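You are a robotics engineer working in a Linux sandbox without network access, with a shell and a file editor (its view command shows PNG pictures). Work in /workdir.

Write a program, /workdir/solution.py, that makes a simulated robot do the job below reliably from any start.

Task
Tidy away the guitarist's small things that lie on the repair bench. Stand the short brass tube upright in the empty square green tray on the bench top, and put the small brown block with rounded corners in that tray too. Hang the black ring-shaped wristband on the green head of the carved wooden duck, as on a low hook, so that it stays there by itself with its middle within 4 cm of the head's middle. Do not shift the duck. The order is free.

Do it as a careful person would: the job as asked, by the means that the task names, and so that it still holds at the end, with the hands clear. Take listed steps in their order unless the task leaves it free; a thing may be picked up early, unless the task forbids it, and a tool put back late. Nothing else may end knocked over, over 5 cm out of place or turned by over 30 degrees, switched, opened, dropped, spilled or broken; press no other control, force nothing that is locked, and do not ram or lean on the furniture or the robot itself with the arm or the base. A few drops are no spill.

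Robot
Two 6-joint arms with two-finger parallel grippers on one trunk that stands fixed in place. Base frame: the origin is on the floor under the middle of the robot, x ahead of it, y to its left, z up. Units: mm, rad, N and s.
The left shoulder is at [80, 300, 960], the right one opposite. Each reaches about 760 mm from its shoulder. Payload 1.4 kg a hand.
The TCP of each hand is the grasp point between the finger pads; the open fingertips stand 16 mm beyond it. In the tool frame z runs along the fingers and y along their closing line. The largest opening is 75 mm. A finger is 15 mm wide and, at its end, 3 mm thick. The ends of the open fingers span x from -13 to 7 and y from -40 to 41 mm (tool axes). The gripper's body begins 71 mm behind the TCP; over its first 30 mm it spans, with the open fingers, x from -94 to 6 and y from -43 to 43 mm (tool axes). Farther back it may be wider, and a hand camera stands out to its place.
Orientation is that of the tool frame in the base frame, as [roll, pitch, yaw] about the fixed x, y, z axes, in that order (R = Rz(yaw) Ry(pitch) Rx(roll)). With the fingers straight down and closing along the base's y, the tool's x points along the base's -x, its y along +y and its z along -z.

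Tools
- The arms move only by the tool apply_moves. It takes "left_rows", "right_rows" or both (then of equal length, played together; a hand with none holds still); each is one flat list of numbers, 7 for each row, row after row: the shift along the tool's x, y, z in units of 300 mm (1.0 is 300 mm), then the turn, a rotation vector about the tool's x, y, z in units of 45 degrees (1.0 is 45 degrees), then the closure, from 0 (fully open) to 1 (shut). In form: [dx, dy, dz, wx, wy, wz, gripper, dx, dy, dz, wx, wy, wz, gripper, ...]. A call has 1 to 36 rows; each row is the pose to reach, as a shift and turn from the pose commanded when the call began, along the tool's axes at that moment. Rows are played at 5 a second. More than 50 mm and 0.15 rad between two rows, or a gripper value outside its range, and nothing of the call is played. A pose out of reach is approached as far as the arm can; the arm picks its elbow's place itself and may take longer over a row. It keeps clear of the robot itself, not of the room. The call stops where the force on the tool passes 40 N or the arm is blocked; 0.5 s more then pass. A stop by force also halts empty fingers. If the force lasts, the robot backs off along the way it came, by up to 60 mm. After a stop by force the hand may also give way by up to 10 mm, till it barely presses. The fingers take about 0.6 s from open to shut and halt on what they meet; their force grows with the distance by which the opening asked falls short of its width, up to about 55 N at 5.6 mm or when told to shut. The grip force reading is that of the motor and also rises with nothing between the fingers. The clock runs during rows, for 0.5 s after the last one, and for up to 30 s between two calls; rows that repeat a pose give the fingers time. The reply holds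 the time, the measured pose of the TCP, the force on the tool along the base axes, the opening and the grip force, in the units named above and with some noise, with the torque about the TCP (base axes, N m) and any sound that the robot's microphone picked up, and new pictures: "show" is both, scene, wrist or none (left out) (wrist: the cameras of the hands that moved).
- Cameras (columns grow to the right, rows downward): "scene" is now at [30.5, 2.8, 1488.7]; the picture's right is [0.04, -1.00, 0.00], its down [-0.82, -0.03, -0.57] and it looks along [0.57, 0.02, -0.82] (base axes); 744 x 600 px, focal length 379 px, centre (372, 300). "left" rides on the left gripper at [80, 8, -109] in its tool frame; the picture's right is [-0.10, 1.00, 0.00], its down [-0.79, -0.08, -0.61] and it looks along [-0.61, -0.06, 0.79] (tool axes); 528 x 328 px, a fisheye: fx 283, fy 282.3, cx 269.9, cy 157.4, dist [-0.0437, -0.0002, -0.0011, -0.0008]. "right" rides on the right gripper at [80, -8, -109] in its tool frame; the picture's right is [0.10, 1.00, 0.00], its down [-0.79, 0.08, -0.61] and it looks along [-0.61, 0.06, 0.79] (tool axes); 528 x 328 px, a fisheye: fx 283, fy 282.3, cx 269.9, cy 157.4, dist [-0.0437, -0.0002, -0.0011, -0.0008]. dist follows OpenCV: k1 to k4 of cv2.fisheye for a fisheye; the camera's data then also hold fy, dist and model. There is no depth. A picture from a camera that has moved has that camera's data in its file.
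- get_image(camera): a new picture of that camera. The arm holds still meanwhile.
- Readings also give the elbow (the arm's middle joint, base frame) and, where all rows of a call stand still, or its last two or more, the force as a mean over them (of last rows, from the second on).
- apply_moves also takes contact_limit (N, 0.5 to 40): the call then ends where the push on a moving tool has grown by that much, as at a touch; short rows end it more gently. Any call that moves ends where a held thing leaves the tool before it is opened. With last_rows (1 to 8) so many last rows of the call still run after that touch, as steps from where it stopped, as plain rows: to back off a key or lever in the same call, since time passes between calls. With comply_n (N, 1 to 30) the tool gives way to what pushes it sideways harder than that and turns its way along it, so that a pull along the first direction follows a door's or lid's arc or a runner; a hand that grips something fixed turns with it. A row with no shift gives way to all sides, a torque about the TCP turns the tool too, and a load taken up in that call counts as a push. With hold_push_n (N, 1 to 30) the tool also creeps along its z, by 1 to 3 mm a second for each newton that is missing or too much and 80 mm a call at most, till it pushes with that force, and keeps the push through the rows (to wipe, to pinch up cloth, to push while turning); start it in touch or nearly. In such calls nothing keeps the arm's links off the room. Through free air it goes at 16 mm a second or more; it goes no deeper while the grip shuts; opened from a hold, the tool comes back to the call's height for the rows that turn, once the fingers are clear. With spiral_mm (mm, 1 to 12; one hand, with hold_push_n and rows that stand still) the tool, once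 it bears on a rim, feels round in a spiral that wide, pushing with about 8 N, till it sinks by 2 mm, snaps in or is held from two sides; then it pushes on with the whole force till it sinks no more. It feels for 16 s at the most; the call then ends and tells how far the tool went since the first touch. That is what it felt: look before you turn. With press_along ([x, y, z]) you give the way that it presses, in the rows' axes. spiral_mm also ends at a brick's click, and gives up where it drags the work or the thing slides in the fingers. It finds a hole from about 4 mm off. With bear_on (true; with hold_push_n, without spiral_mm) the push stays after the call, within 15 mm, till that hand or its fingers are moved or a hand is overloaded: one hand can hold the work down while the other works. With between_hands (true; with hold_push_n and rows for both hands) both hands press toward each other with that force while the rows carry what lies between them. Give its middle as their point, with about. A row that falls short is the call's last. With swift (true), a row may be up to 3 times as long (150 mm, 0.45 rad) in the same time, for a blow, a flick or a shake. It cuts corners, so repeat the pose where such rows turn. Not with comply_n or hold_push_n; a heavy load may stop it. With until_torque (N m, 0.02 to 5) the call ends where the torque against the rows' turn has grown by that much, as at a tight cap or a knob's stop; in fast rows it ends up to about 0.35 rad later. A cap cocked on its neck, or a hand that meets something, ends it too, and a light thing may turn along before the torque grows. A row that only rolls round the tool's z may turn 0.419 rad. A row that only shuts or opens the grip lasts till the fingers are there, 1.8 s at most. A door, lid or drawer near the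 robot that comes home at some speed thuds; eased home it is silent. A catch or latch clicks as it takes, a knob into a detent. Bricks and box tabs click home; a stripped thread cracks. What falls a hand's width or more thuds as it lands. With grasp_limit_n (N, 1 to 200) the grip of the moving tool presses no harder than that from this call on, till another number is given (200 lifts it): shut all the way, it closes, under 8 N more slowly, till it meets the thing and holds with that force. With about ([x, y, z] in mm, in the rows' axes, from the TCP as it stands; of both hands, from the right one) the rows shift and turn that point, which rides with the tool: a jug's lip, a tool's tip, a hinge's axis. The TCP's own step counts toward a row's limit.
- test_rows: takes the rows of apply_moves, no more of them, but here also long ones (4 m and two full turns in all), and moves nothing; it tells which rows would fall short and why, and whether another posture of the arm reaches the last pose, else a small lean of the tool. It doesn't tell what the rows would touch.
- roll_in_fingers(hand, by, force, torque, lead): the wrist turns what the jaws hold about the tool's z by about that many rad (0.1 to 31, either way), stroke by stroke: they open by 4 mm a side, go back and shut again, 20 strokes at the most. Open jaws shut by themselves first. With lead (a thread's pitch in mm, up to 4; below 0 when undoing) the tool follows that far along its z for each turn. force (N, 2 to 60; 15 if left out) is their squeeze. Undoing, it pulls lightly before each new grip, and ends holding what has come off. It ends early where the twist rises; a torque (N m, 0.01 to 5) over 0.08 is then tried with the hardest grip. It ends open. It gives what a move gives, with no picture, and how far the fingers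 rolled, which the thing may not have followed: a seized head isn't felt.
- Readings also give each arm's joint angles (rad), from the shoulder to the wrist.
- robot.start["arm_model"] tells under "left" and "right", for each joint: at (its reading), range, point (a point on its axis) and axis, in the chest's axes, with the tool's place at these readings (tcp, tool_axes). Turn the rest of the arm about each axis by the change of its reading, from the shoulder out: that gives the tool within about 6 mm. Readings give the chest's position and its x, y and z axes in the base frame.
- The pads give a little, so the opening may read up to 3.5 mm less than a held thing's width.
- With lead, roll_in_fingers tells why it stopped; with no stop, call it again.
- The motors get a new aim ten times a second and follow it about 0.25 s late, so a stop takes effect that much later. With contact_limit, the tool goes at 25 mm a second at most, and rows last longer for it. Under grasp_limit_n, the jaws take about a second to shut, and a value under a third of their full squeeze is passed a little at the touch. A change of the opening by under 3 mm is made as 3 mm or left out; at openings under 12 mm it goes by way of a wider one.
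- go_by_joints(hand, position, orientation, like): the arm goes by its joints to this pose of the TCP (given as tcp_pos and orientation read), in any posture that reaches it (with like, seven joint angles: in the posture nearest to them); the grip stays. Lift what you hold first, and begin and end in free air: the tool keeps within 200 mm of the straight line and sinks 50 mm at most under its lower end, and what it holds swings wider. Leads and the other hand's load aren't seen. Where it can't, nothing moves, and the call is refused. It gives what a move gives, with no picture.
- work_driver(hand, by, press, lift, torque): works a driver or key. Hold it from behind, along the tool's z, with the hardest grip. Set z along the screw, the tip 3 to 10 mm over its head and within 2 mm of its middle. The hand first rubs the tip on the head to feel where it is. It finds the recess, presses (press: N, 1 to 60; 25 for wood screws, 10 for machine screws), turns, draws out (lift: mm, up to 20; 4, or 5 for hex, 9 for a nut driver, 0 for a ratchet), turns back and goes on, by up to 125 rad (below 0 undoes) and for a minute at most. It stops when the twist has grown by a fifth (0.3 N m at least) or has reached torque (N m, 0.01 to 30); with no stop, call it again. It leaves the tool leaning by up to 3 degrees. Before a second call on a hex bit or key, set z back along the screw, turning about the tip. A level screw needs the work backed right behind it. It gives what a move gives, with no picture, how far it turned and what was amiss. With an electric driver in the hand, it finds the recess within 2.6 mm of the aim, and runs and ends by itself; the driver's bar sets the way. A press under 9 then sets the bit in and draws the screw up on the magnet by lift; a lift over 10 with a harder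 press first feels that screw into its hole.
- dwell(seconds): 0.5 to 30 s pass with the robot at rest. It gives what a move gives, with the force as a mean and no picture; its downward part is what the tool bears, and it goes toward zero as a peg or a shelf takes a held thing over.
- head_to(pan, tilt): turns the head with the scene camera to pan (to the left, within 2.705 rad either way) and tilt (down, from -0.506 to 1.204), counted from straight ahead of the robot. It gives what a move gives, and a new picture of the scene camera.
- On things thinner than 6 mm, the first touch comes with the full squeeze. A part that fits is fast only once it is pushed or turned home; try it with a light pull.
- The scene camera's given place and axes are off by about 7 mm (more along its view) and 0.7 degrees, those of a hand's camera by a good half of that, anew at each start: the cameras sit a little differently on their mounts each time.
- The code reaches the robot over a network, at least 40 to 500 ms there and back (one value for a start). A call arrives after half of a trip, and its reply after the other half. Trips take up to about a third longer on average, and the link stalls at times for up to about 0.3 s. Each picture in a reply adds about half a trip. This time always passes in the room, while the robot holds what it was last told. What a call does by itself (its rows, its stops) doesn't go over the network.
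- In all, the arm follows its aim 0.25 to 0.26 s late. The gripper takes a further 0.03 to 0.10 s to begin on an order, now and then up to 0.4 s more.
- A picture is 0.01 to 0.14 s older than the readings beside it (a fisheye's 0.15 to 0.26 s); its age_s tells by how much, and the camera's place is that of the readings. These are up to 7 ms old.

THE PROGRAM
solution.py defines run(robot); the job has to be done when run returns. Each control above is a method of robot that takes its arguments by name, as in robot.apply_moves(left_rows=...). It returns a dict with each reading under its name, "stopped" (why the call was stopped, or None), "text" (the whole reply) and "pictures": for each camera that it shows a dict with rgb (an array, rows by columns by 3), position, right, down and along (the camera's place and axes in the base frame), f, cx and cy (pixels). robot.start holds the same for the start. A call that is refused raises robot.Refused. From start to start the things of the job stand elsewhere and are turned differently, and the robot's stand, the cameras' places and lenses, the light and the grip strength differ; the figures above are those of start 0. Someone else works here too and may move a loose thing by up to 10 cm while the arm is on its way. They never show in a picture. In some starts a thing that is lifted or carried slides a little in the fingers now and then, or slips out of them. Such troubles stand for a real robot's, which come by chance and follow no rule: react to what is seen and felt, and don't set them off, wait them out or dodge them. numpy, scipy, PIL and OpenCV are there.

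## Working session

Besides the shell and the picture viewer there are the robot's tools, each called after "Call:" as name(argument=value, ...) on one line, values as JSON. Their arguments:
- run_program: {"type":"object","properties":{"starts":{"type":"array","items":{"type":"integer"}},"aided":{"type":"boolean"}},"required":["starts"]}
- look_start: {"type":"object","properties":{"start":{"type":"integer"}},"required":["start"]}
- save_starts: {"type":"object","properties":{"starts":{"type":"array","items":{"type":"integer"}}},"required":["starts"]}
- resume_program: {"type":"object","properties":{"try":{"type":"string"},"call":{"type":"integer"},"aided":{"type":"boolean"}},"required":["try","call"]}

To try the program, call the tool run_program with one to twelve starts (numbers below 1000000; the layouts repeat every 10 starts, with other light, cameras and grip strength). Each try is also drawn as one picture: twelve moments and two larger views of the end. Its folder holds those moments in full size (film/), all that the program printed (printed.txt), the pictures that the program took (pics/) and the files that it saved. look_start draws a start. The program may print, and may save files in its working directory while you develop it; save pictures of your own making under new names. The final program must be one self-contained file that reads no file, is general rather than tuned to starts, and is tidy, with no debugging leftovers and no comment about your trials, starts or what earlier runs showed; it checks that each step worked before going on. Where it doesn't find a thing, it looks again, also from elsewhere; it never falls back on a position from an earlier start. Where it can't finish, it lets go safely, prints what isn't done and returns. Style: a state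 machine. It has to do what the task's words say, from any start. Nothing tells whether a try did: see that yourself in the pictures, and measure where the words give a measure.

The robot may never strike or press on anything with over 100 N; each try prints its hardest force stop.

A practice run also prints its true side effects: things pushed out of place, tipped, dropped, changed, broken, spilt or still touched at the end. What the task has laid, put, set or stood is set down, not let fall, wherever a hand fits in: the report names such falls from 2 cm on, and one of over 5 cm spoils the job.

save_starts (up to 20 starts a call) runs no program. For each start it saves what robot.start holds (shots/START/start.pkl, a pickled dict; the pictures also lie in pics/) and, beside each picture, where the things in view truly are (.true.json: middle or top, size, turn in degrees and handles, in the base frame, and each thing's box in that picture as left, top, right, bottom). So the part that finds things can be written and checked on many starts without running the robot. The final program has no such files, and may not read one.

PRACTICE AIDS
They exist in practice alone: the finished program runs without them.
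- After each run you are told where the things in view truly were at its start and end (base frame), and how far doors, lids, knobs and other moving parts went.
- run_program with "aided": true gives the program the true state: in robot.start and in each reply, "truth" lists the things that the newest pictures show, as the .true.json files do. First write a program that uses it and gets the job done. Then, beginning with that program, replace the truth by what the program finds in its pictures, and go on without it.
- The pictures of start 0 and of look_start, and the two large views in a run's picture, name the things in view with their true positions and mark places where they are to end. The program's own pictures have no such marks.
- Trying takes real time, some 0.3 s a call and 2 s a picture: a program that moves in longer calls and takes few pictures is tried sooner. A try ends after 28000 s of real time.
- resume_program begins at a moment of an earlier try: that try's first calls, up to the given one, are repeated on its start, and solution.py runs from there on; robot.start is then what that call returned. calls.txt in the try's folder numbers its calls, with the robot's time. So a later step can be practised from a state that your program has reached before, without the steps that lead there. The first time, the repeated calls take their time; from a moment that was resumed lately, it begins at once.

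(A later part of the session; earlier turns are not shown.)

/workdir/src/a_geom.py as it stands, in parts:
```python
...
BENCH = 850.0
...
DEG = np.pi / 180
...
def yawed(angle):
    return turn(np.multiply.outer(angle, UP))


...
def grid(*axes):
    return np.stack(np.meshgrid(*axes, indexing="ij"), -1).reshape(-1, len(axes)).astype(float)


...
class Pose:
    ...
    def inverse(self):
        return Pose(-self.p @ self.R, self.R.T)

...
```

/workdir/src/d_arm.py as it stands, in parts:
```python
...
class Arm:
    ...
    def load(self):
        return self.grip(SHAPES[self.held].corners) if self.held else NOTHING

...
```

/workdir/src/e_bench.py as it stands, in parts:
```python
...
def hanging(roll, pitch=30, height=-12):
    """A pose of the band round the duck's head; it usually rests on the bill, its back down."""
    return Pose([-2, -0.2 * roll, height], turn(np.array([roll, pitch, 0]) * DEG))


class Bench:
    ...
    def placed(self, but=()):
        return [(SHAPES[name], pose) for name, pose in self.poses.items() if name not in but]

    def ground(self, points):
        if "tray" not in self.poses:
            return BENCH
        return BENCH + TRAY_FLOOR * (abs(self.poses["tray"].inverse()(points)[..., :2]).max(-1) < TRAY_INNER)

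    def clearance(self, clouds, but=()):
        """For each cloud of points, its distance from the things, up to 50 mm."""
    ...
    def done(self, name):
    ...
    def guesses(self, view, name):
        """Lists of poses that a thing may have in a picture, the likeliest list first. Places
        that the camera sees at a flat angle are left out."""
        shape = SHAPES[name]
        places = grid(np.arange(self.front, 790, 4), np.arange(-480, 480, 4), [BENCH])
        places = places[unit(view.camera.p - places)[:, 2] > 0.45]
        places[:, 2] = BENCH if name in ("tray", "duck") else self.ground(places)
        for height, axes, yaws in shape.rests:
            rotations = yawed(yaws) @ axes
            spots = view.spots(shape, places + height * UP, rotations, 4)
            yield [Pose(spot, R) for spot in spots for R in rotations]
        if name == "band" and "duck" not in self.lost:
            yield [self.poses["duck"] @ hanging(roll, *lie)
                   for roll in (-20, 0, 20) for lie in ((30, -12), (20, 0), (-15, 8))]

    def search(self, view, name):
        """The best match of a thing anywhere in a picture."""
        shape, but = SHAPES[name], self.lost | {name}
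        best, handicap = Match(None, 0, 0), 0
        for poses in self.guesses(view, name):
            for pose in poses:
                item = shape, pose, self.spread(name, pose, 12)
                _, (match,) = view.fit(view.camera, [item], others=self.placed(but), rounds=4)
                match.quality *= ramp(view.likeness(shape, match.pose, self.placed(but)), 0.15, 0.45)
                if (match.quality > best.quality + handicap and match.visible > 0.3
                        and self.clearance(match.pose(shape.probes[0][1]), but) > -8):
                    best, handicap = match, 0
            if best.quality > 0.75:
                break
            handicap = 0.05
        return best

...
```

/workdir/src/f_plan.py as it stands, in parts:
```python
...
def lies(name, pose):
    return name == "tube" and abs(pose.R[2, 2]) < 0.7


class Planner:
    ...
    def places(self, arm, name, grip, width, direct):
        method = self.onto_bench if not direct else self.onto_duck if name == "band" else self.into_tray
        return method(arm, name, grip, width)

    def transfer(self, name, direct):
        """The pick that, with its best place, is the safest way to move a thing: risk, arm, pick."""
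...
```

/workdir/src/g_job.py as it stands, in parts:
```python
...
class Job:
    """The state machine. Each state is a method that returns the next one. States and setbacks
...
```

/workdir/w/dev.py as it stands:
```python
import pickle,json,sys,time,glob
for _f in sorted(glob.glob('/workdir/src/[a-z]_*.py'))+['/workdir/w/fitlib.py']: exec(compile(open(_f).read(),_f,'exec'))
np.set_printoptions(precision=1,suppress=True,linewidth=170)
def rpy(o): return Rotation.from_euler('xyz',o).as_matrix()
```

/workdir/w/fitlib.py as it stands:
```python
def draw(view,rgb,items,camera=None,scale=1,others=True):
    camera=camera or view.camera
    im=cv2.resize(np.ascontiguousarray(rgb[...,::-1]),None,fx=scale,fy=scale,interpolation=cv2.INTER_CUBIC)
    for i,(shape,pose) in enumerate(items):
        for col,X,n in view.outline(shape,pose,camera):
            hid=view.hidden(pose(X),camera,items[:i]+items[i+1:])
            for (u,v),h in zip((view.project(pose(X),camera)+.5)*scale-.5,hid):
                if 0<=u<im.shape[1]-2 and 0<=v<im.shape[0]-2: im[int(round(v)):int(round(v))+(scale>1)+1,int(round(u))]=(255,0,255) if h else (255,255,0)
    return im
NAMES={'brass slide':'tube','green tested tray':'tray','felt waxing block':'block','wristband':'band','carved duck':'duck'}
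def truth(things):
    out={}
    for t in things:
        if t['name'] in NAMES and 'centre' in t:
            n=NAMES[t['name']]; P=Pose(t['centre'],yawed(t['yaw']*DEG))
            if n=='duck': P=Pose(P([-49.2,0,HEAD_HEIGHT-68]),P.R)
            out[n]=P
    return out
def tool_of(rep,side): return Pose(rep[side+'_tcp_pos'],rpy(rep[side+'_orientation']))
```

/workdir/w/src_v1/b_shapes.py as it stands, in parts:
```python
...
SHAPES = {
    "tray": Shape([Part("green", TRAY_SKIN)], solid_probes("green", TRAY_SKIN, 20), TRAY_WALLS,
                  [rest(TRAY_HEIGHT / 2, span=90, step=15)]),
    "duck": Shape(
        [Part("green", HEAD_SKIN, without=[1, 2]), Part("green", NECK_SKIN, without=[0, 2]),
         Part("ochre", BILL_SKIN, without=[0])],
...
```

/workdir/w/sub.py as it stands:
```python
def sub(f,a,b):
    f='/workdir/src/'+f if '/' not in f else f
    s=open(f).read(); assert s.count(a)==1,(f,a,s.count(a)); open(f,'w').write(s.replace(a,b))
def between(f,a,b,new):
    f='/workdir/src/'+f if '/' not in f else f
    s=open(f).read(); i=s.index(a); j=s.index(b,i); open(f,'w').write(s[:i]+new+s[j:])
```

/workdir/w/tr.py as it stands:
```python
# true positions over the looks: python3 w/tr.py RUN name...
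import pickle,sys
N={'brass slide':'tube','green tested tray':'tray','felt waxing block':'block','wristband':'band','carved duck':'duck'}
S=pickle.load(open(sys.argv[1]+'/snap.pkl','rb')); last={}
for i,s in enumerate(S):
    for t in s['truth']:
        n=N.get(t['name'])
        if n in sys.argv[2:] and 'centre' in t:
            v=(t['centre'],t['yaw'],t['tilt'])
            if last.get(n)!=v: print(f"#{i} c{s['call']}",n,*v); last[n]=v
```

View /workdir/w/sheet.png

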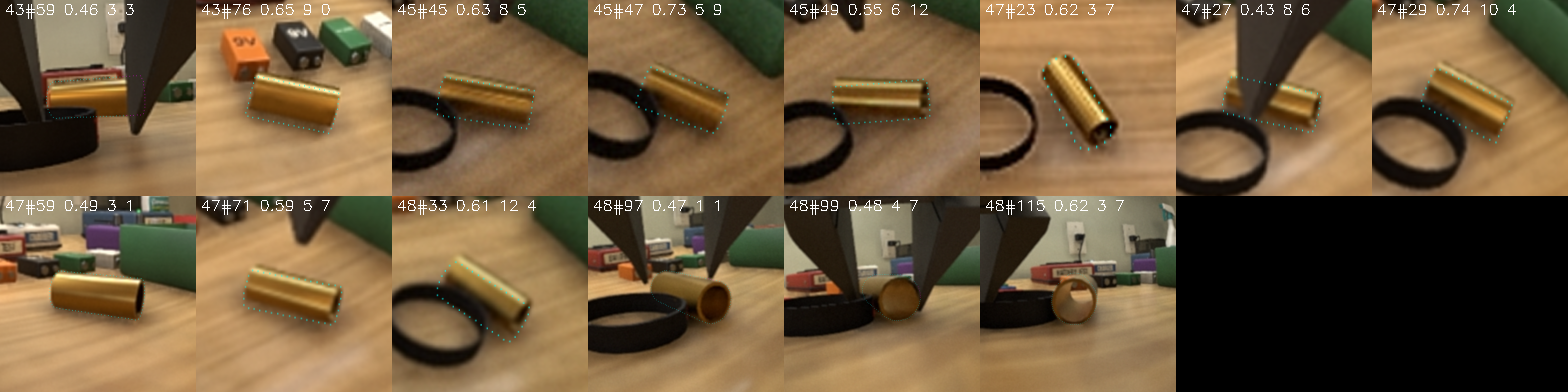

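```bash
cd /workdir && python3 - <<'EOF'
exec(open('/workdir/w/sub.py').read())
sub('e_bench.py','self.placed(but)), 0.15, 0.45)','self.placed(but)), 0.25, 0.55)')
sub('e_bench.py','grid(np.arange(self.front, 790, 4), np.arange(-480, 480, 4), [BENCH])','grid(self.front + np.arange(0, 310, 4), np.arange(-480, 480, 4), [BENCH])')
EOF
grep -v -e watch -e 'look#' -e ' grip ' -e overlook -e 'search tube' -e 'scene#' runs/023_start48/log.txt | cut -c1-150 | grep -v -e APPROACH -e 'GRASP' -e LIFT -e 'CHOOSE' -e RECOVER -e SURVEY | head -70; python3 w/tr.py runs/023_start48 block band tube | head -50
```

```text
   10     search tray 0.82/1.0 [ 612.2 -173.2  875. ] up[0. 0. 1.]
   10     search duck 0.70/1.0 [503.7 236.6 965.3] up[0. 0. 1.]
   10     search band 0.51/1.0 [569.5  51.4 857. ] up[0. 0. 1.]
   10     search block 0.82/1.0 [476.6  75.3 865. ] up[0. 0. 1.]
   10   plan block right block risk 0.29 open 65 at [476.4  75.6 870.6] lean 40 head 7 3.4s  
   22   plan block right block risk 0.28 open 65 at [475.1  77.7 870.2] lean 44 head 8 3.6s  
   53 CARRY c24
   56 STOP c25 stopped in row 4 (right hand): the held thing left the tool; the commanded pose is now the measured one
   56   TROUBLE Trouble('the block slipped out of the fingers')
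   67     search band 0.51/1.0 [576.8  51.9 857. ] up[0. 0. 1.]
   67     search block 0.75/1.0 [496.1 183.2 867.5] up[0. 1. 0.]
   67   plan tube right tube risk 0.08 open 55 at [513.7  -1.7 892. ] lean 48 head 48 3.5s  
   98 CARRY c43
  101 FORCED DROP tube [555.9 -56.5 971.7]
  111   TROUBLE Trouble('the tube slipped out of the fingers')
  122     search band 0.53/1.0 [580.5  52.6 857. ] up[0. 0. 1.]
  124     search band 0.56/1.0 [584.1  52.9 857. ] up[0. 0. 1.]
  127     search band 0.56/1.0 [585.8  52.9 857. ] up[0. 0. 1.]
  190   plan band left band risk 0.39 open 34 at [574.6  22.3 867.3] lean 48 head -10 2.6s  
  232     search band 0.54/1.0 [588.6  73.4 857. ] up[0. 0. 1.]
  234     search band 0.53/1.0 [590.1  73.9 857. ] up[0. 0. 1.]
  237     search band 0.60/1.0 [590.9  74.2 857. ] up[0. 0. 1.]
  300   plan band left band risk 0.42 open 34 at [580.4  43.6 867.3] lean 48 head -8 2.1s  
  336   TROUBLE Trouble('the fingers closed to 26 mm on the band')
  351     search band 0.55/1.0 [593.9  90.8 857. ] up[0. 0. 1.]
  353     search band 0.50/1.0 [595.1  91.7 857. ] up[0. 0. 1.]
  356     search band 0.56/1.0 [595.4  92.  857. ] up[0. 0. 1.]
  418   plan band left band risk 0.50 open 34 at [603.3  60.7 867.3] lean 48 head 24 3.1s  
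  445   TROUBLE Trouble('the left hand does not get to its place')
  457     search band 0.53/1.0 [596.   92.7 857. ] up[0. 0. 1.]
  459     search band 0.53/1.0 [596.5  93.1 857. ] up[0. 0. 1.]
  462     search band 0.56/1.0 [596.2  93.6 857. ] up[0. 0. 1.]
  524   plan band left band risk 0.52 open 34 at [572.3  71.5 867.3] lean 48 head -36 3.3s  
  564     search band 0.46/1.0 [606.9 104.4 857. ] up[0. 0. 1.]
  567     search band 0.48/1.0 [607.9 104.8 857. ] up[0. 0. 1.]
  570     search band 0.54/1.0 [608.3 105.  857. ] up[0. 0. 1.]
  602   plan band left band risk 0.59 open 34 at [597.3 136.5 867.3] lean 48 head 11 3.3s  
  624     gone tube 0.09/1.0
  624   TROUBLE Trouble('the tube is not where it was')
  638     search band 0.47/1.0 [607.6 104.1 857. ] up[0. 0. 1.]
  641     search band 0.47/1.0 [608.4 104.5 857. ] up[0. 0. 1.]
  644     search band 0.53/1.0 [608.2 104.6 857. ] up[0. 0. 1.]
  677   plan band left band risk 0.65 open 34 at [583.9 126.2 867.3] lean 48 head 41 3.1s  
  706 CARRY c299
  710 FORCED DROP band [ 567.1  183.6 1015.2]
  713 SOUND c302 heard: thud
  720   TROUBLE Trouble('the band slipped out of the fingers')
  728     search band 0.50/0.6 [596.4 187.3 857. ] up[0. 0. 1.]
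  728   plan band left band risk 0.66 open 34 at [608.9 156.5 867.3] lean 48 head 33 4.0s  
  744   TROUBLE Trouble("the hand's camera does not show the band")
  754     search band 0.51/0.5 [595.6 187.8 857. ] up[0. 0. 1.]
  754   plan band left band risk 0.83 open 34 at [616.1 161.6 867.3] lean 48 head 48 3.9s  
  769   TROUBLE Trouble("the hand's camera does not show the band")
  779     search band 0.50/0.6 [597.2 189.5 857. ] up[0. 0. 1.]
  779   plan block right block risk 0.74 open 75 at [510.1 182.5 869.8] lean 52 head 66 4.1s  
  796     gone band 0.16/0.7
  796   TROUBLE Trouble('the band is not where it was')
  807     search band 0.52/0.6 [595.  189.1 857. ] up[0. 0. 1.]
  807   plan band left band risk 0.89 open 34 at [608.3 158.8 867.8] lean 44 head 33 3.8s  
  822   TROUBLE Trouble("the hand's camera does not show the band")
  832     search band 0.50/0.6 [597.2 190.3 857. ] up[0. 0. 1.]
  832   plan band left band risk 1.17 open 34 at [617.1 163.8 867.3] lean 48 head 48 3.7s  
  848   TROUBLE Trouble("the hand's camera does not show the band")
  857     search band 0.51/0.6 [596.9 190.5 857. ] up[0. 0. 1.]
  857   plan band left band risk 0.78 open 34 at [602.2 157.8 868.8] lean 32 head 18 3.9s  
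  873   TROUBLE Trouble("the hand's camera does not show the band")
  882     search band 0.51/0.6 [597.2 190.8 857. ] up[0. 0. 1.]
  882   plan block right block risk 1.07 open 75 at [510.3 184.  869.8] lean 52 head 66 3.9s  
  904     gone band 0.17/0.7
  904   TROUBLE Trouble('the band is not where it was')
#0 c5 tube [514.0, 6.0, 880.0] 28.0 0
#0 c5 block [483.0, 84.0, 865.0] 7.0 0
#0 c5 band [580.0, 60.0, 857.0] 0.0 0
#14 c24 block [480.0, 83.0, 889.0] 9.0 2
#16 c30 block [501.0, 197.0, 867.0] -22.0 90
#25 c43 tube [513.0, 6.0, 909.0] 27.0 1
#27 c53 tube [590.0, 12.0, 862.0] 107.0 90
#27 c53 band [580.0, 61.0, 857.0] 0.0 0
#42 c92 tube [587.0, 26.0, 862.0] 90.0 90
#42 c92 band [579.0, 70.0, 857.0] 1.0 0
#44 c95 tube [586.0, 29.0, 862.0] 84.0 90
#44 c95 band [580.0, 74.0, 857.0] -1.0 0
#46 c97 tube [587.0, 36.0, 862.0] 79.0 90
#46 c97 band [581.0, 83.0, 857.0] -4.0 0
#63 c140 tube [588.0, 45.0, 862.0] 81.0 90
#63 c140 band [582.0, 90.0, 857.0] -7.0 0
#65 c143 tube [588.0, 48.0, 862.0] 81.0 90
#65 c143 band [583.0, 93.0, 857.0] -8.0 0
#67 c145 tube [589.0, 52.0, 862.0] 81.0 90
#67 c145 band [584.0, 97.0, 857.0] -9.0 0
#69 c153 tube [590.0, 56.0, 862.0] 80.0 90
#69 c153 band [585.0, 102.0, 857.0] -10.0 0
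#84 c196 tube [584.0, 58.0, 862.0] 81.0 90
#99 c233 tube [583.0, 62.0, 862.0] 70.0 90
#99 c233 band [592.0, 106.0, 857.0] -20.0 0
#101 c236 tube [587.0, 67.0, 862.0] 60.0 90
#101 c236 band [597.0, 113.0, 857.0] -21.0 0
#103 c241 tube [587.0, 67.0, 862.0] 59.0 90
#103 c241 band [597.0, 114.0, 857.0] -21.0 0
#131 c299 band [596.0, 118.0, 883.0] -16.0 1
#133 c308 band [571.0, 186.0, 879.0] 30.0 129
#168 c370 band [578.0, 183.0, 879.0] 14.0 133
#180 c392 band [577.0, 183.0, 879.0] 13.0 133
```

```bash
cd /workdir && sed -n '/^1[8-9] /,/^28 /p' runs/023_start48/moves.txt | cut -c1-150; grep -v watch runs/023_start48/log.txt | sed -n 14,32p | cut -c1-200; python3 w/snap.py runs/023_start48 3 1.0 12 14 16
```

```text
18 44 r 2 cmd [-2.8  2.6  3. ] at [481.0, 97.7, 911.0] F [1.9, 2.6, -0.6] w 65.0
19 44 r 1 cmd [0. 0. 0.] at [481.0, 97.8, 911.0] F [3.6, 2.3, -0.6] w 65.0
20 46 r 4 cmd [ -4.9  -0.6 -42.4] at [477.0, 98.8, 887.6] F [0.6, 0.5, 2.3] w 65.0
21 47 r 1 cmd [0. 0. 0.] at [476.9, 98.8, 887.4] F [-0.1, 0.0, 1.3] w 65.0
22 51 r 5 cmd [0. 0. 0.] at [476.6, 98.9, 885.5] F [-1.2, -1.6, 1.2] w 34.6
23 52 r 3 cmd [ 1.   1.4 47.9] at [475.1, 96.3, 910.5] F [0.5, -0.3, -1.9] w 34.6
24 53 r 1 cmd [0. 0. 0.] at [475.1, 96.3, 910.6] F [0.2, -0.1, -1.4] w 34.6
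25 56 r 5 cmd [-16.7 -16.9  80.3] at [471.9, 94.4, 997.2] F [-1.2, -0.9, -0.9] w 4.8
27 60 r 5 cmd [0. 0. 0.] at [472.4, 93.9, 996.7] F [0.4, -0.1, 0.4] w 14.1
28 61 r 4 cmd [-10.9 -11.2  66.6] at [469.4, 91.4, 1060.3] F [3.6, 3.5, 1.1] w 14.1
   22   plan block right block risk 0.28 open 65 at [475.1  77.7 870.2] lean 44 head 8 3.6s  
   22 APPROACH c8
   32   look#2 c11 d[-4.3 -0.  -7. ] 0.9 tray:0.84/0.7 duck:0.55/1.0  block@[478.   78.1 865. ] e[-5.  -5.9  0. ] 0.1s
   35   look#4 c13 d[ 0.9  1.9 -0.9] 0.3 tray:0.87/0.8 duck:0.43/0.9 band:0.90/0.9 block:0.72/1.0 tube:0.88/1.0  block@[479.4  75.7 865. ] e[-3.6 -8.3  0. ] 0.1s
   39   look#6 c15 d[ 0.9  0.3 -0. ] 0.2 tray:0.85/0.7 duck:0.38/0.7 band:0.87/0.6 block:0.66/1.0 tube:0.76/1.0  block@[479.   75.5 865. ] e[-4.  -8.5  0. ] 0.1s
   42   look#8 c17 d[ 0.8 -0.8 -0.5] 0.2 tray:0.86/0.7 duck:0.41/0.7 band:0.86/0.6 block:0.64/1.0 tube:0.85/1.0  block@[477.8  76.2 865. ] e[-5.2 -7.8  0. ] 0.1s
   44   look#10 c19 d[ 0.4 -0.3  0.2] 0.2 tray:0.85/0.7 duck:0.38/0.7 band:0.86/0.6 block:0.65/1.0 tube:0.83/1.0  block@[475.3  75.8 865. ] e[-7.7 -8.2  0. ] 0.1s
   47   look#12 c21 d[ 1.1 -0.5  0.7] 0.1 tray:0.78/0.6 duck:0.57/0.4 band:0.76/0.3 block:0.70/1.0 tube:0.85/0.7  block@[476.3  75.7 865. ] e[-6.7 -8.3  0. ] 0.1s
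   47 GRASP c21
   51 LIFT c22
   53     grip [0.5 0.  6.5] SAME q0.52/0.9 w34.6 at [474.7  73.5 890.3] tilt1 ([480.0, 83.0, 889.0], 2)
   53   look#14 c24 d[-1.3  0.5 -0.3] 0.2 tray:0.86/0.7 duck:0.40/0.7 band:0.84/0.5 tube:0.78/1.0  0.1s
   53 CARRY c24
   56 STOP c25 stopped in row 4 (right hand): the held thing left the tool; the commanded pose is now the measured one
   56   TROUBLE Trouble('the block slipped out of the fingers')
   56 RECOVER c25
   60 SURVEY c27
   67     search band 0.51/1.0 [576.8  51.9 857. ] up[0. 0. 1.]
   67     search block 0.75/1.0 [496.1 183.2 867.5] up[0. 1. 0.]
```

View /workdir/w/sheet.png

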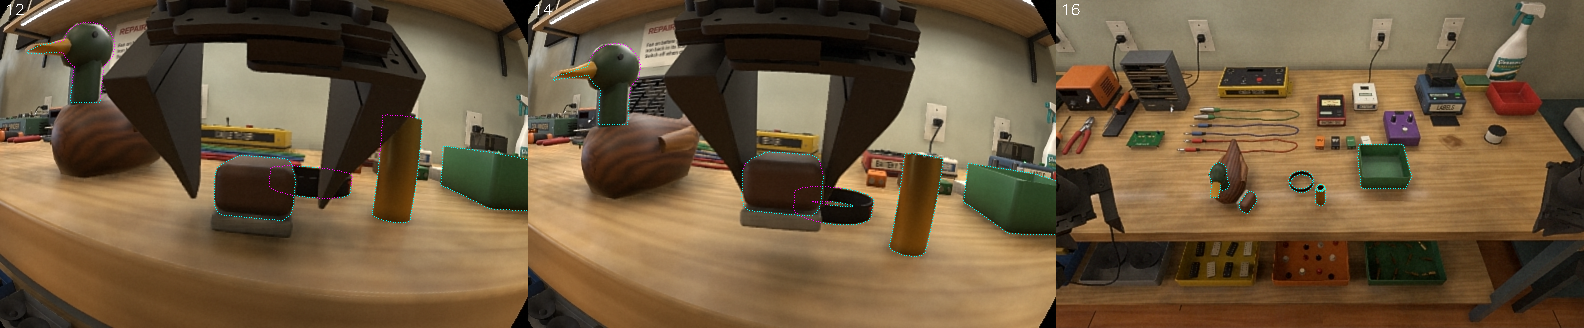

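```bash
cd /workdir && cat > w/p3.py <<'EOF'
# offline: fallen things at random places; simulate transfers. usage: p3.py name count [tray]
exec(open('w/dev.py').read())
from multiprocessing import Pool
class R: pass
name=sys.argv[1]; intray='tray' in sys.argv
def one(k):
    rng=np.random.default_rng(k); s=k%10
    r=R(); r.start=pickle.load(open(f'shots/{s}/start.pkl','rb')); job=Job(r); b=job.bench
    log=pickle.load(open(f'runs/004_start{s if s>4 else s+10}/log.pkl','rb')); T=truth([l[4] for l in log if l[0]=='head'][0]['truth'])
    b.poses=T; b.lost=set(); b.front=int(T['tray'].p[0]-198); p0=T[name].p.copy()
    if name=='tube':
        T['block']=Pose(T['tray'].p*[1,1,0]+[rng.choice([17,30]),0,868],yawed(rng.choice([0,np.pi/2])))
        if k%2: T['band']=T['duck']@hanging(0)
    while True:
        h,ax,_=SHAPES[name].rests[1 if name=='tube' else rng.integers(len(SHAPES[name].rests))]
        xy=T['tray'].p[:2]+rng.uniform(-50,50,2) if intray else p0[:2]+rng.normal(0,50,2)
        pose=Pose([*xy,0],yawed(rng.uniform(0,7))@ax); pose.p[2]=b.ground(pose.p)+h
        if pose.p[0]>b.front+10 and pose.p[0]<b.front+270 and (b.ground(pose.p)>BENCH)==intray and b.clearance(pose(SHAPES[name].corners),[name])>0: break
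    T[name]=pose; d=pose.R[:,2]; out=f'{k} {pose.p[:2].round()} axis{np.arctan2(d[1],d[0])/DEG%180:.0f} room{b.clearance(pose(SHAPES[name].corners),[name]):.0f}: '; t0=time.time()
    for step in range(5):
        for direct in (True,False):
            risk,arm,p=job.planner.transfer(name,direct)
            if p: break
        if not p: out+='NONE'; break
        g=p.stations[-1].inverse()@T[name]; pl=job.planner.places(arm,name,g,p.width,direct)[0]; T[name]=pl.stations[-1]@g; d=T[name].R[:,2]
        out+=f'{arm.side[0]} lean{p.kind[1]} {p.risk:.1f}+{pl.risk:.1f}>'+('TRAY' if direct else f'{T[name].p[:2].round()}'+(f'ax{np.arctan2(d[1],d[0])/DEG%180:.0f}' if lies(name,T[name]) else 'up'))+' | '
        if direct: break
    return b.done(name),out+f' {time.time()-t0:.0f}s'
sys.modules['x']=sys.modules['__main__']
with Pool(2) as pool: res=pool.map(one,range(int(sys.argv[2])),1)
for ok,o in res:
    if not ok or '-v' in sys.argv: print('ok ' if ok else 'BAD',o)
print(sum(r[0] for r in res),'of',len(res))
EOF
time python3 w/p3.py tube 24 -v
```

```text
ok  0 [647. -25.] axis7 room4: r lean48 0.4+0.4>[ 467. -275.]ax94 | r lean-32 0.6+0.5>TRAY |  16s
ok  1 [557. -21.] axis20 room50: r lean36 0.2+0.2>[ 467. -330.]ax86 | r lean-32 0.6+0.5>TRAY |  19s
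ok  2 [628. -47.] axis37 room21: r lean44 0.4+0.3>[ 467. -330.]ax86 | r lean-32 0.6+0.5>TRAY |  16s
ok  3 [517. -44.] axis53 room45: r lean28 0.1+0.2>[ 467. -330.]ax86 | r lean-32 0.6+0.5>TRAY |  24s
ok  4 [490. -66.] axis142 room50: r lean-32 0.4+0.5>TRAY |  10s
ok  5 [393. -16.] axis115 room50: r lean-32 0.4+0.5>TRAY |  15s
ok  6 [484. -78.] axis90 room50: r lean-32 0.5+0.5>TRAY |  11s
ok  7 [468. -39.] axis90 room50: r lean-32 0.7+0.5>TRAY |  9s
ok  8 [447. -62.] axis136 room50: r lean-32 0.4+0.5>TRAY |  12s
ok  9 [ 528. -123.] axis132 room10: r lean-32 0.4+0.5>TRAY |  6s
ok  10 [618. -96.] axis60 room14: r lean48 0.5+0.2>[ 467. -220.]ax101 | r lean-32 0.7+0.5>TRAY |  15s
BAD 11 [584.  23.] axis12 room50: l lean48 0.3+0.2>[ 467. -110.]ax105 | l lean44 0.1+0.2>[ 467. -110.]ax105 | l lean44 0.1+0.2>[ 467. -110.]ax105 | l lean44 0.1+0.2>[ 467. -110.]ax105 | l lean44 0.1+0.2>[ 467. -110.]ax105 |  57s
ok  12 [653.  -1.] axis43 room14: r lean52 0.5+0.6>[ 467. -330.]ax86 | r lean-32 0.6+0.5>TRAY |  15s
BAD 13 [491. -17.] axis105 room50: l lean44 0.2+0.2>[ 467. -110.]ax105 | l lean44 0.1+0.2>[ 467. -110.]ax105 | l lean44 0.1+0.2>[ 467. -110.]ax105 | l lean44 0.1+0.2>[ 467. -110.]ax105 | l lean44 0.1+0.2>[ 467. -110.]ax105 |  52s
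ok  14 [ 523. -145.] axis165 room3: r lean32 0.1+0.2>[ 467. -330.]ax86 | r lean-32 0.6+0.5>TRAY |  18s
ok  15 [498. -76.] axis18 room50: r lean24 0.1+0.2>[ 417. -110.]ax118 | r lean-32 0.6+0.5>TRAY |  20s
ok  16 [638. -90.] axis171 room48: r lean44 0.3+0.3>[ 467. -330.]ax86 | r lean-32 0.6+0.5>TRAY |  16s
ok  17 [470. -52.] axis148 room50: r lean-32 0.5+0.5>TRAY |  8s
ok  18 [457.  40.] axis33 room50: r lean32 0.2+0.2>[ 467. -330.]ax86 | r lean-32 0.6+0.5>TRAY |  24s
ok  19 [566. -19.] axis24 room50: r lean36 0.2+0.2>[ 467. -330.]ax86 | r lean-32 0.6+0.5>TRAY |  18s
ok  20 [675. -81.] axis40 room41: r lean52 0.4+0.6>[ 467. -275.]ax94 | r lean-32 0.6+0.5>TRAY |  15s
BAD 21 [ 592. -127.] axis36 room0: NONE 0s
ok  22 [594. -91.] axis82 room29: r lean44 0.3+0.1>[ 467. -220.]ax101 | r lean-32 0.6+0.5>TRAY |  16s
BAD 23 [656. -68.] axis46 room7: NONE 0s
20 of 24
real	3m26.846s
user	6m48.634s
sys	0m1.770s
```

```bash
cd /workdir; ls; wc -l src/*.py; cat w/mk.sh
```

```text
log.txt
moves.txt
pics
runs
shots
solution.py
src
start0
w
  110 src/a_geom.py
  107 src/b_shapes.py
  252 src/c_vision.py
  204 src/d_arm.py
  130 src/e_bench.py
  180 src/f_plan.py
  295 src/g_job.py
 1278 total
#!/bin/bash
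cd /workdir; cat src/[a-z]_*.py w/fitlib.py "$@" > solution.py
```

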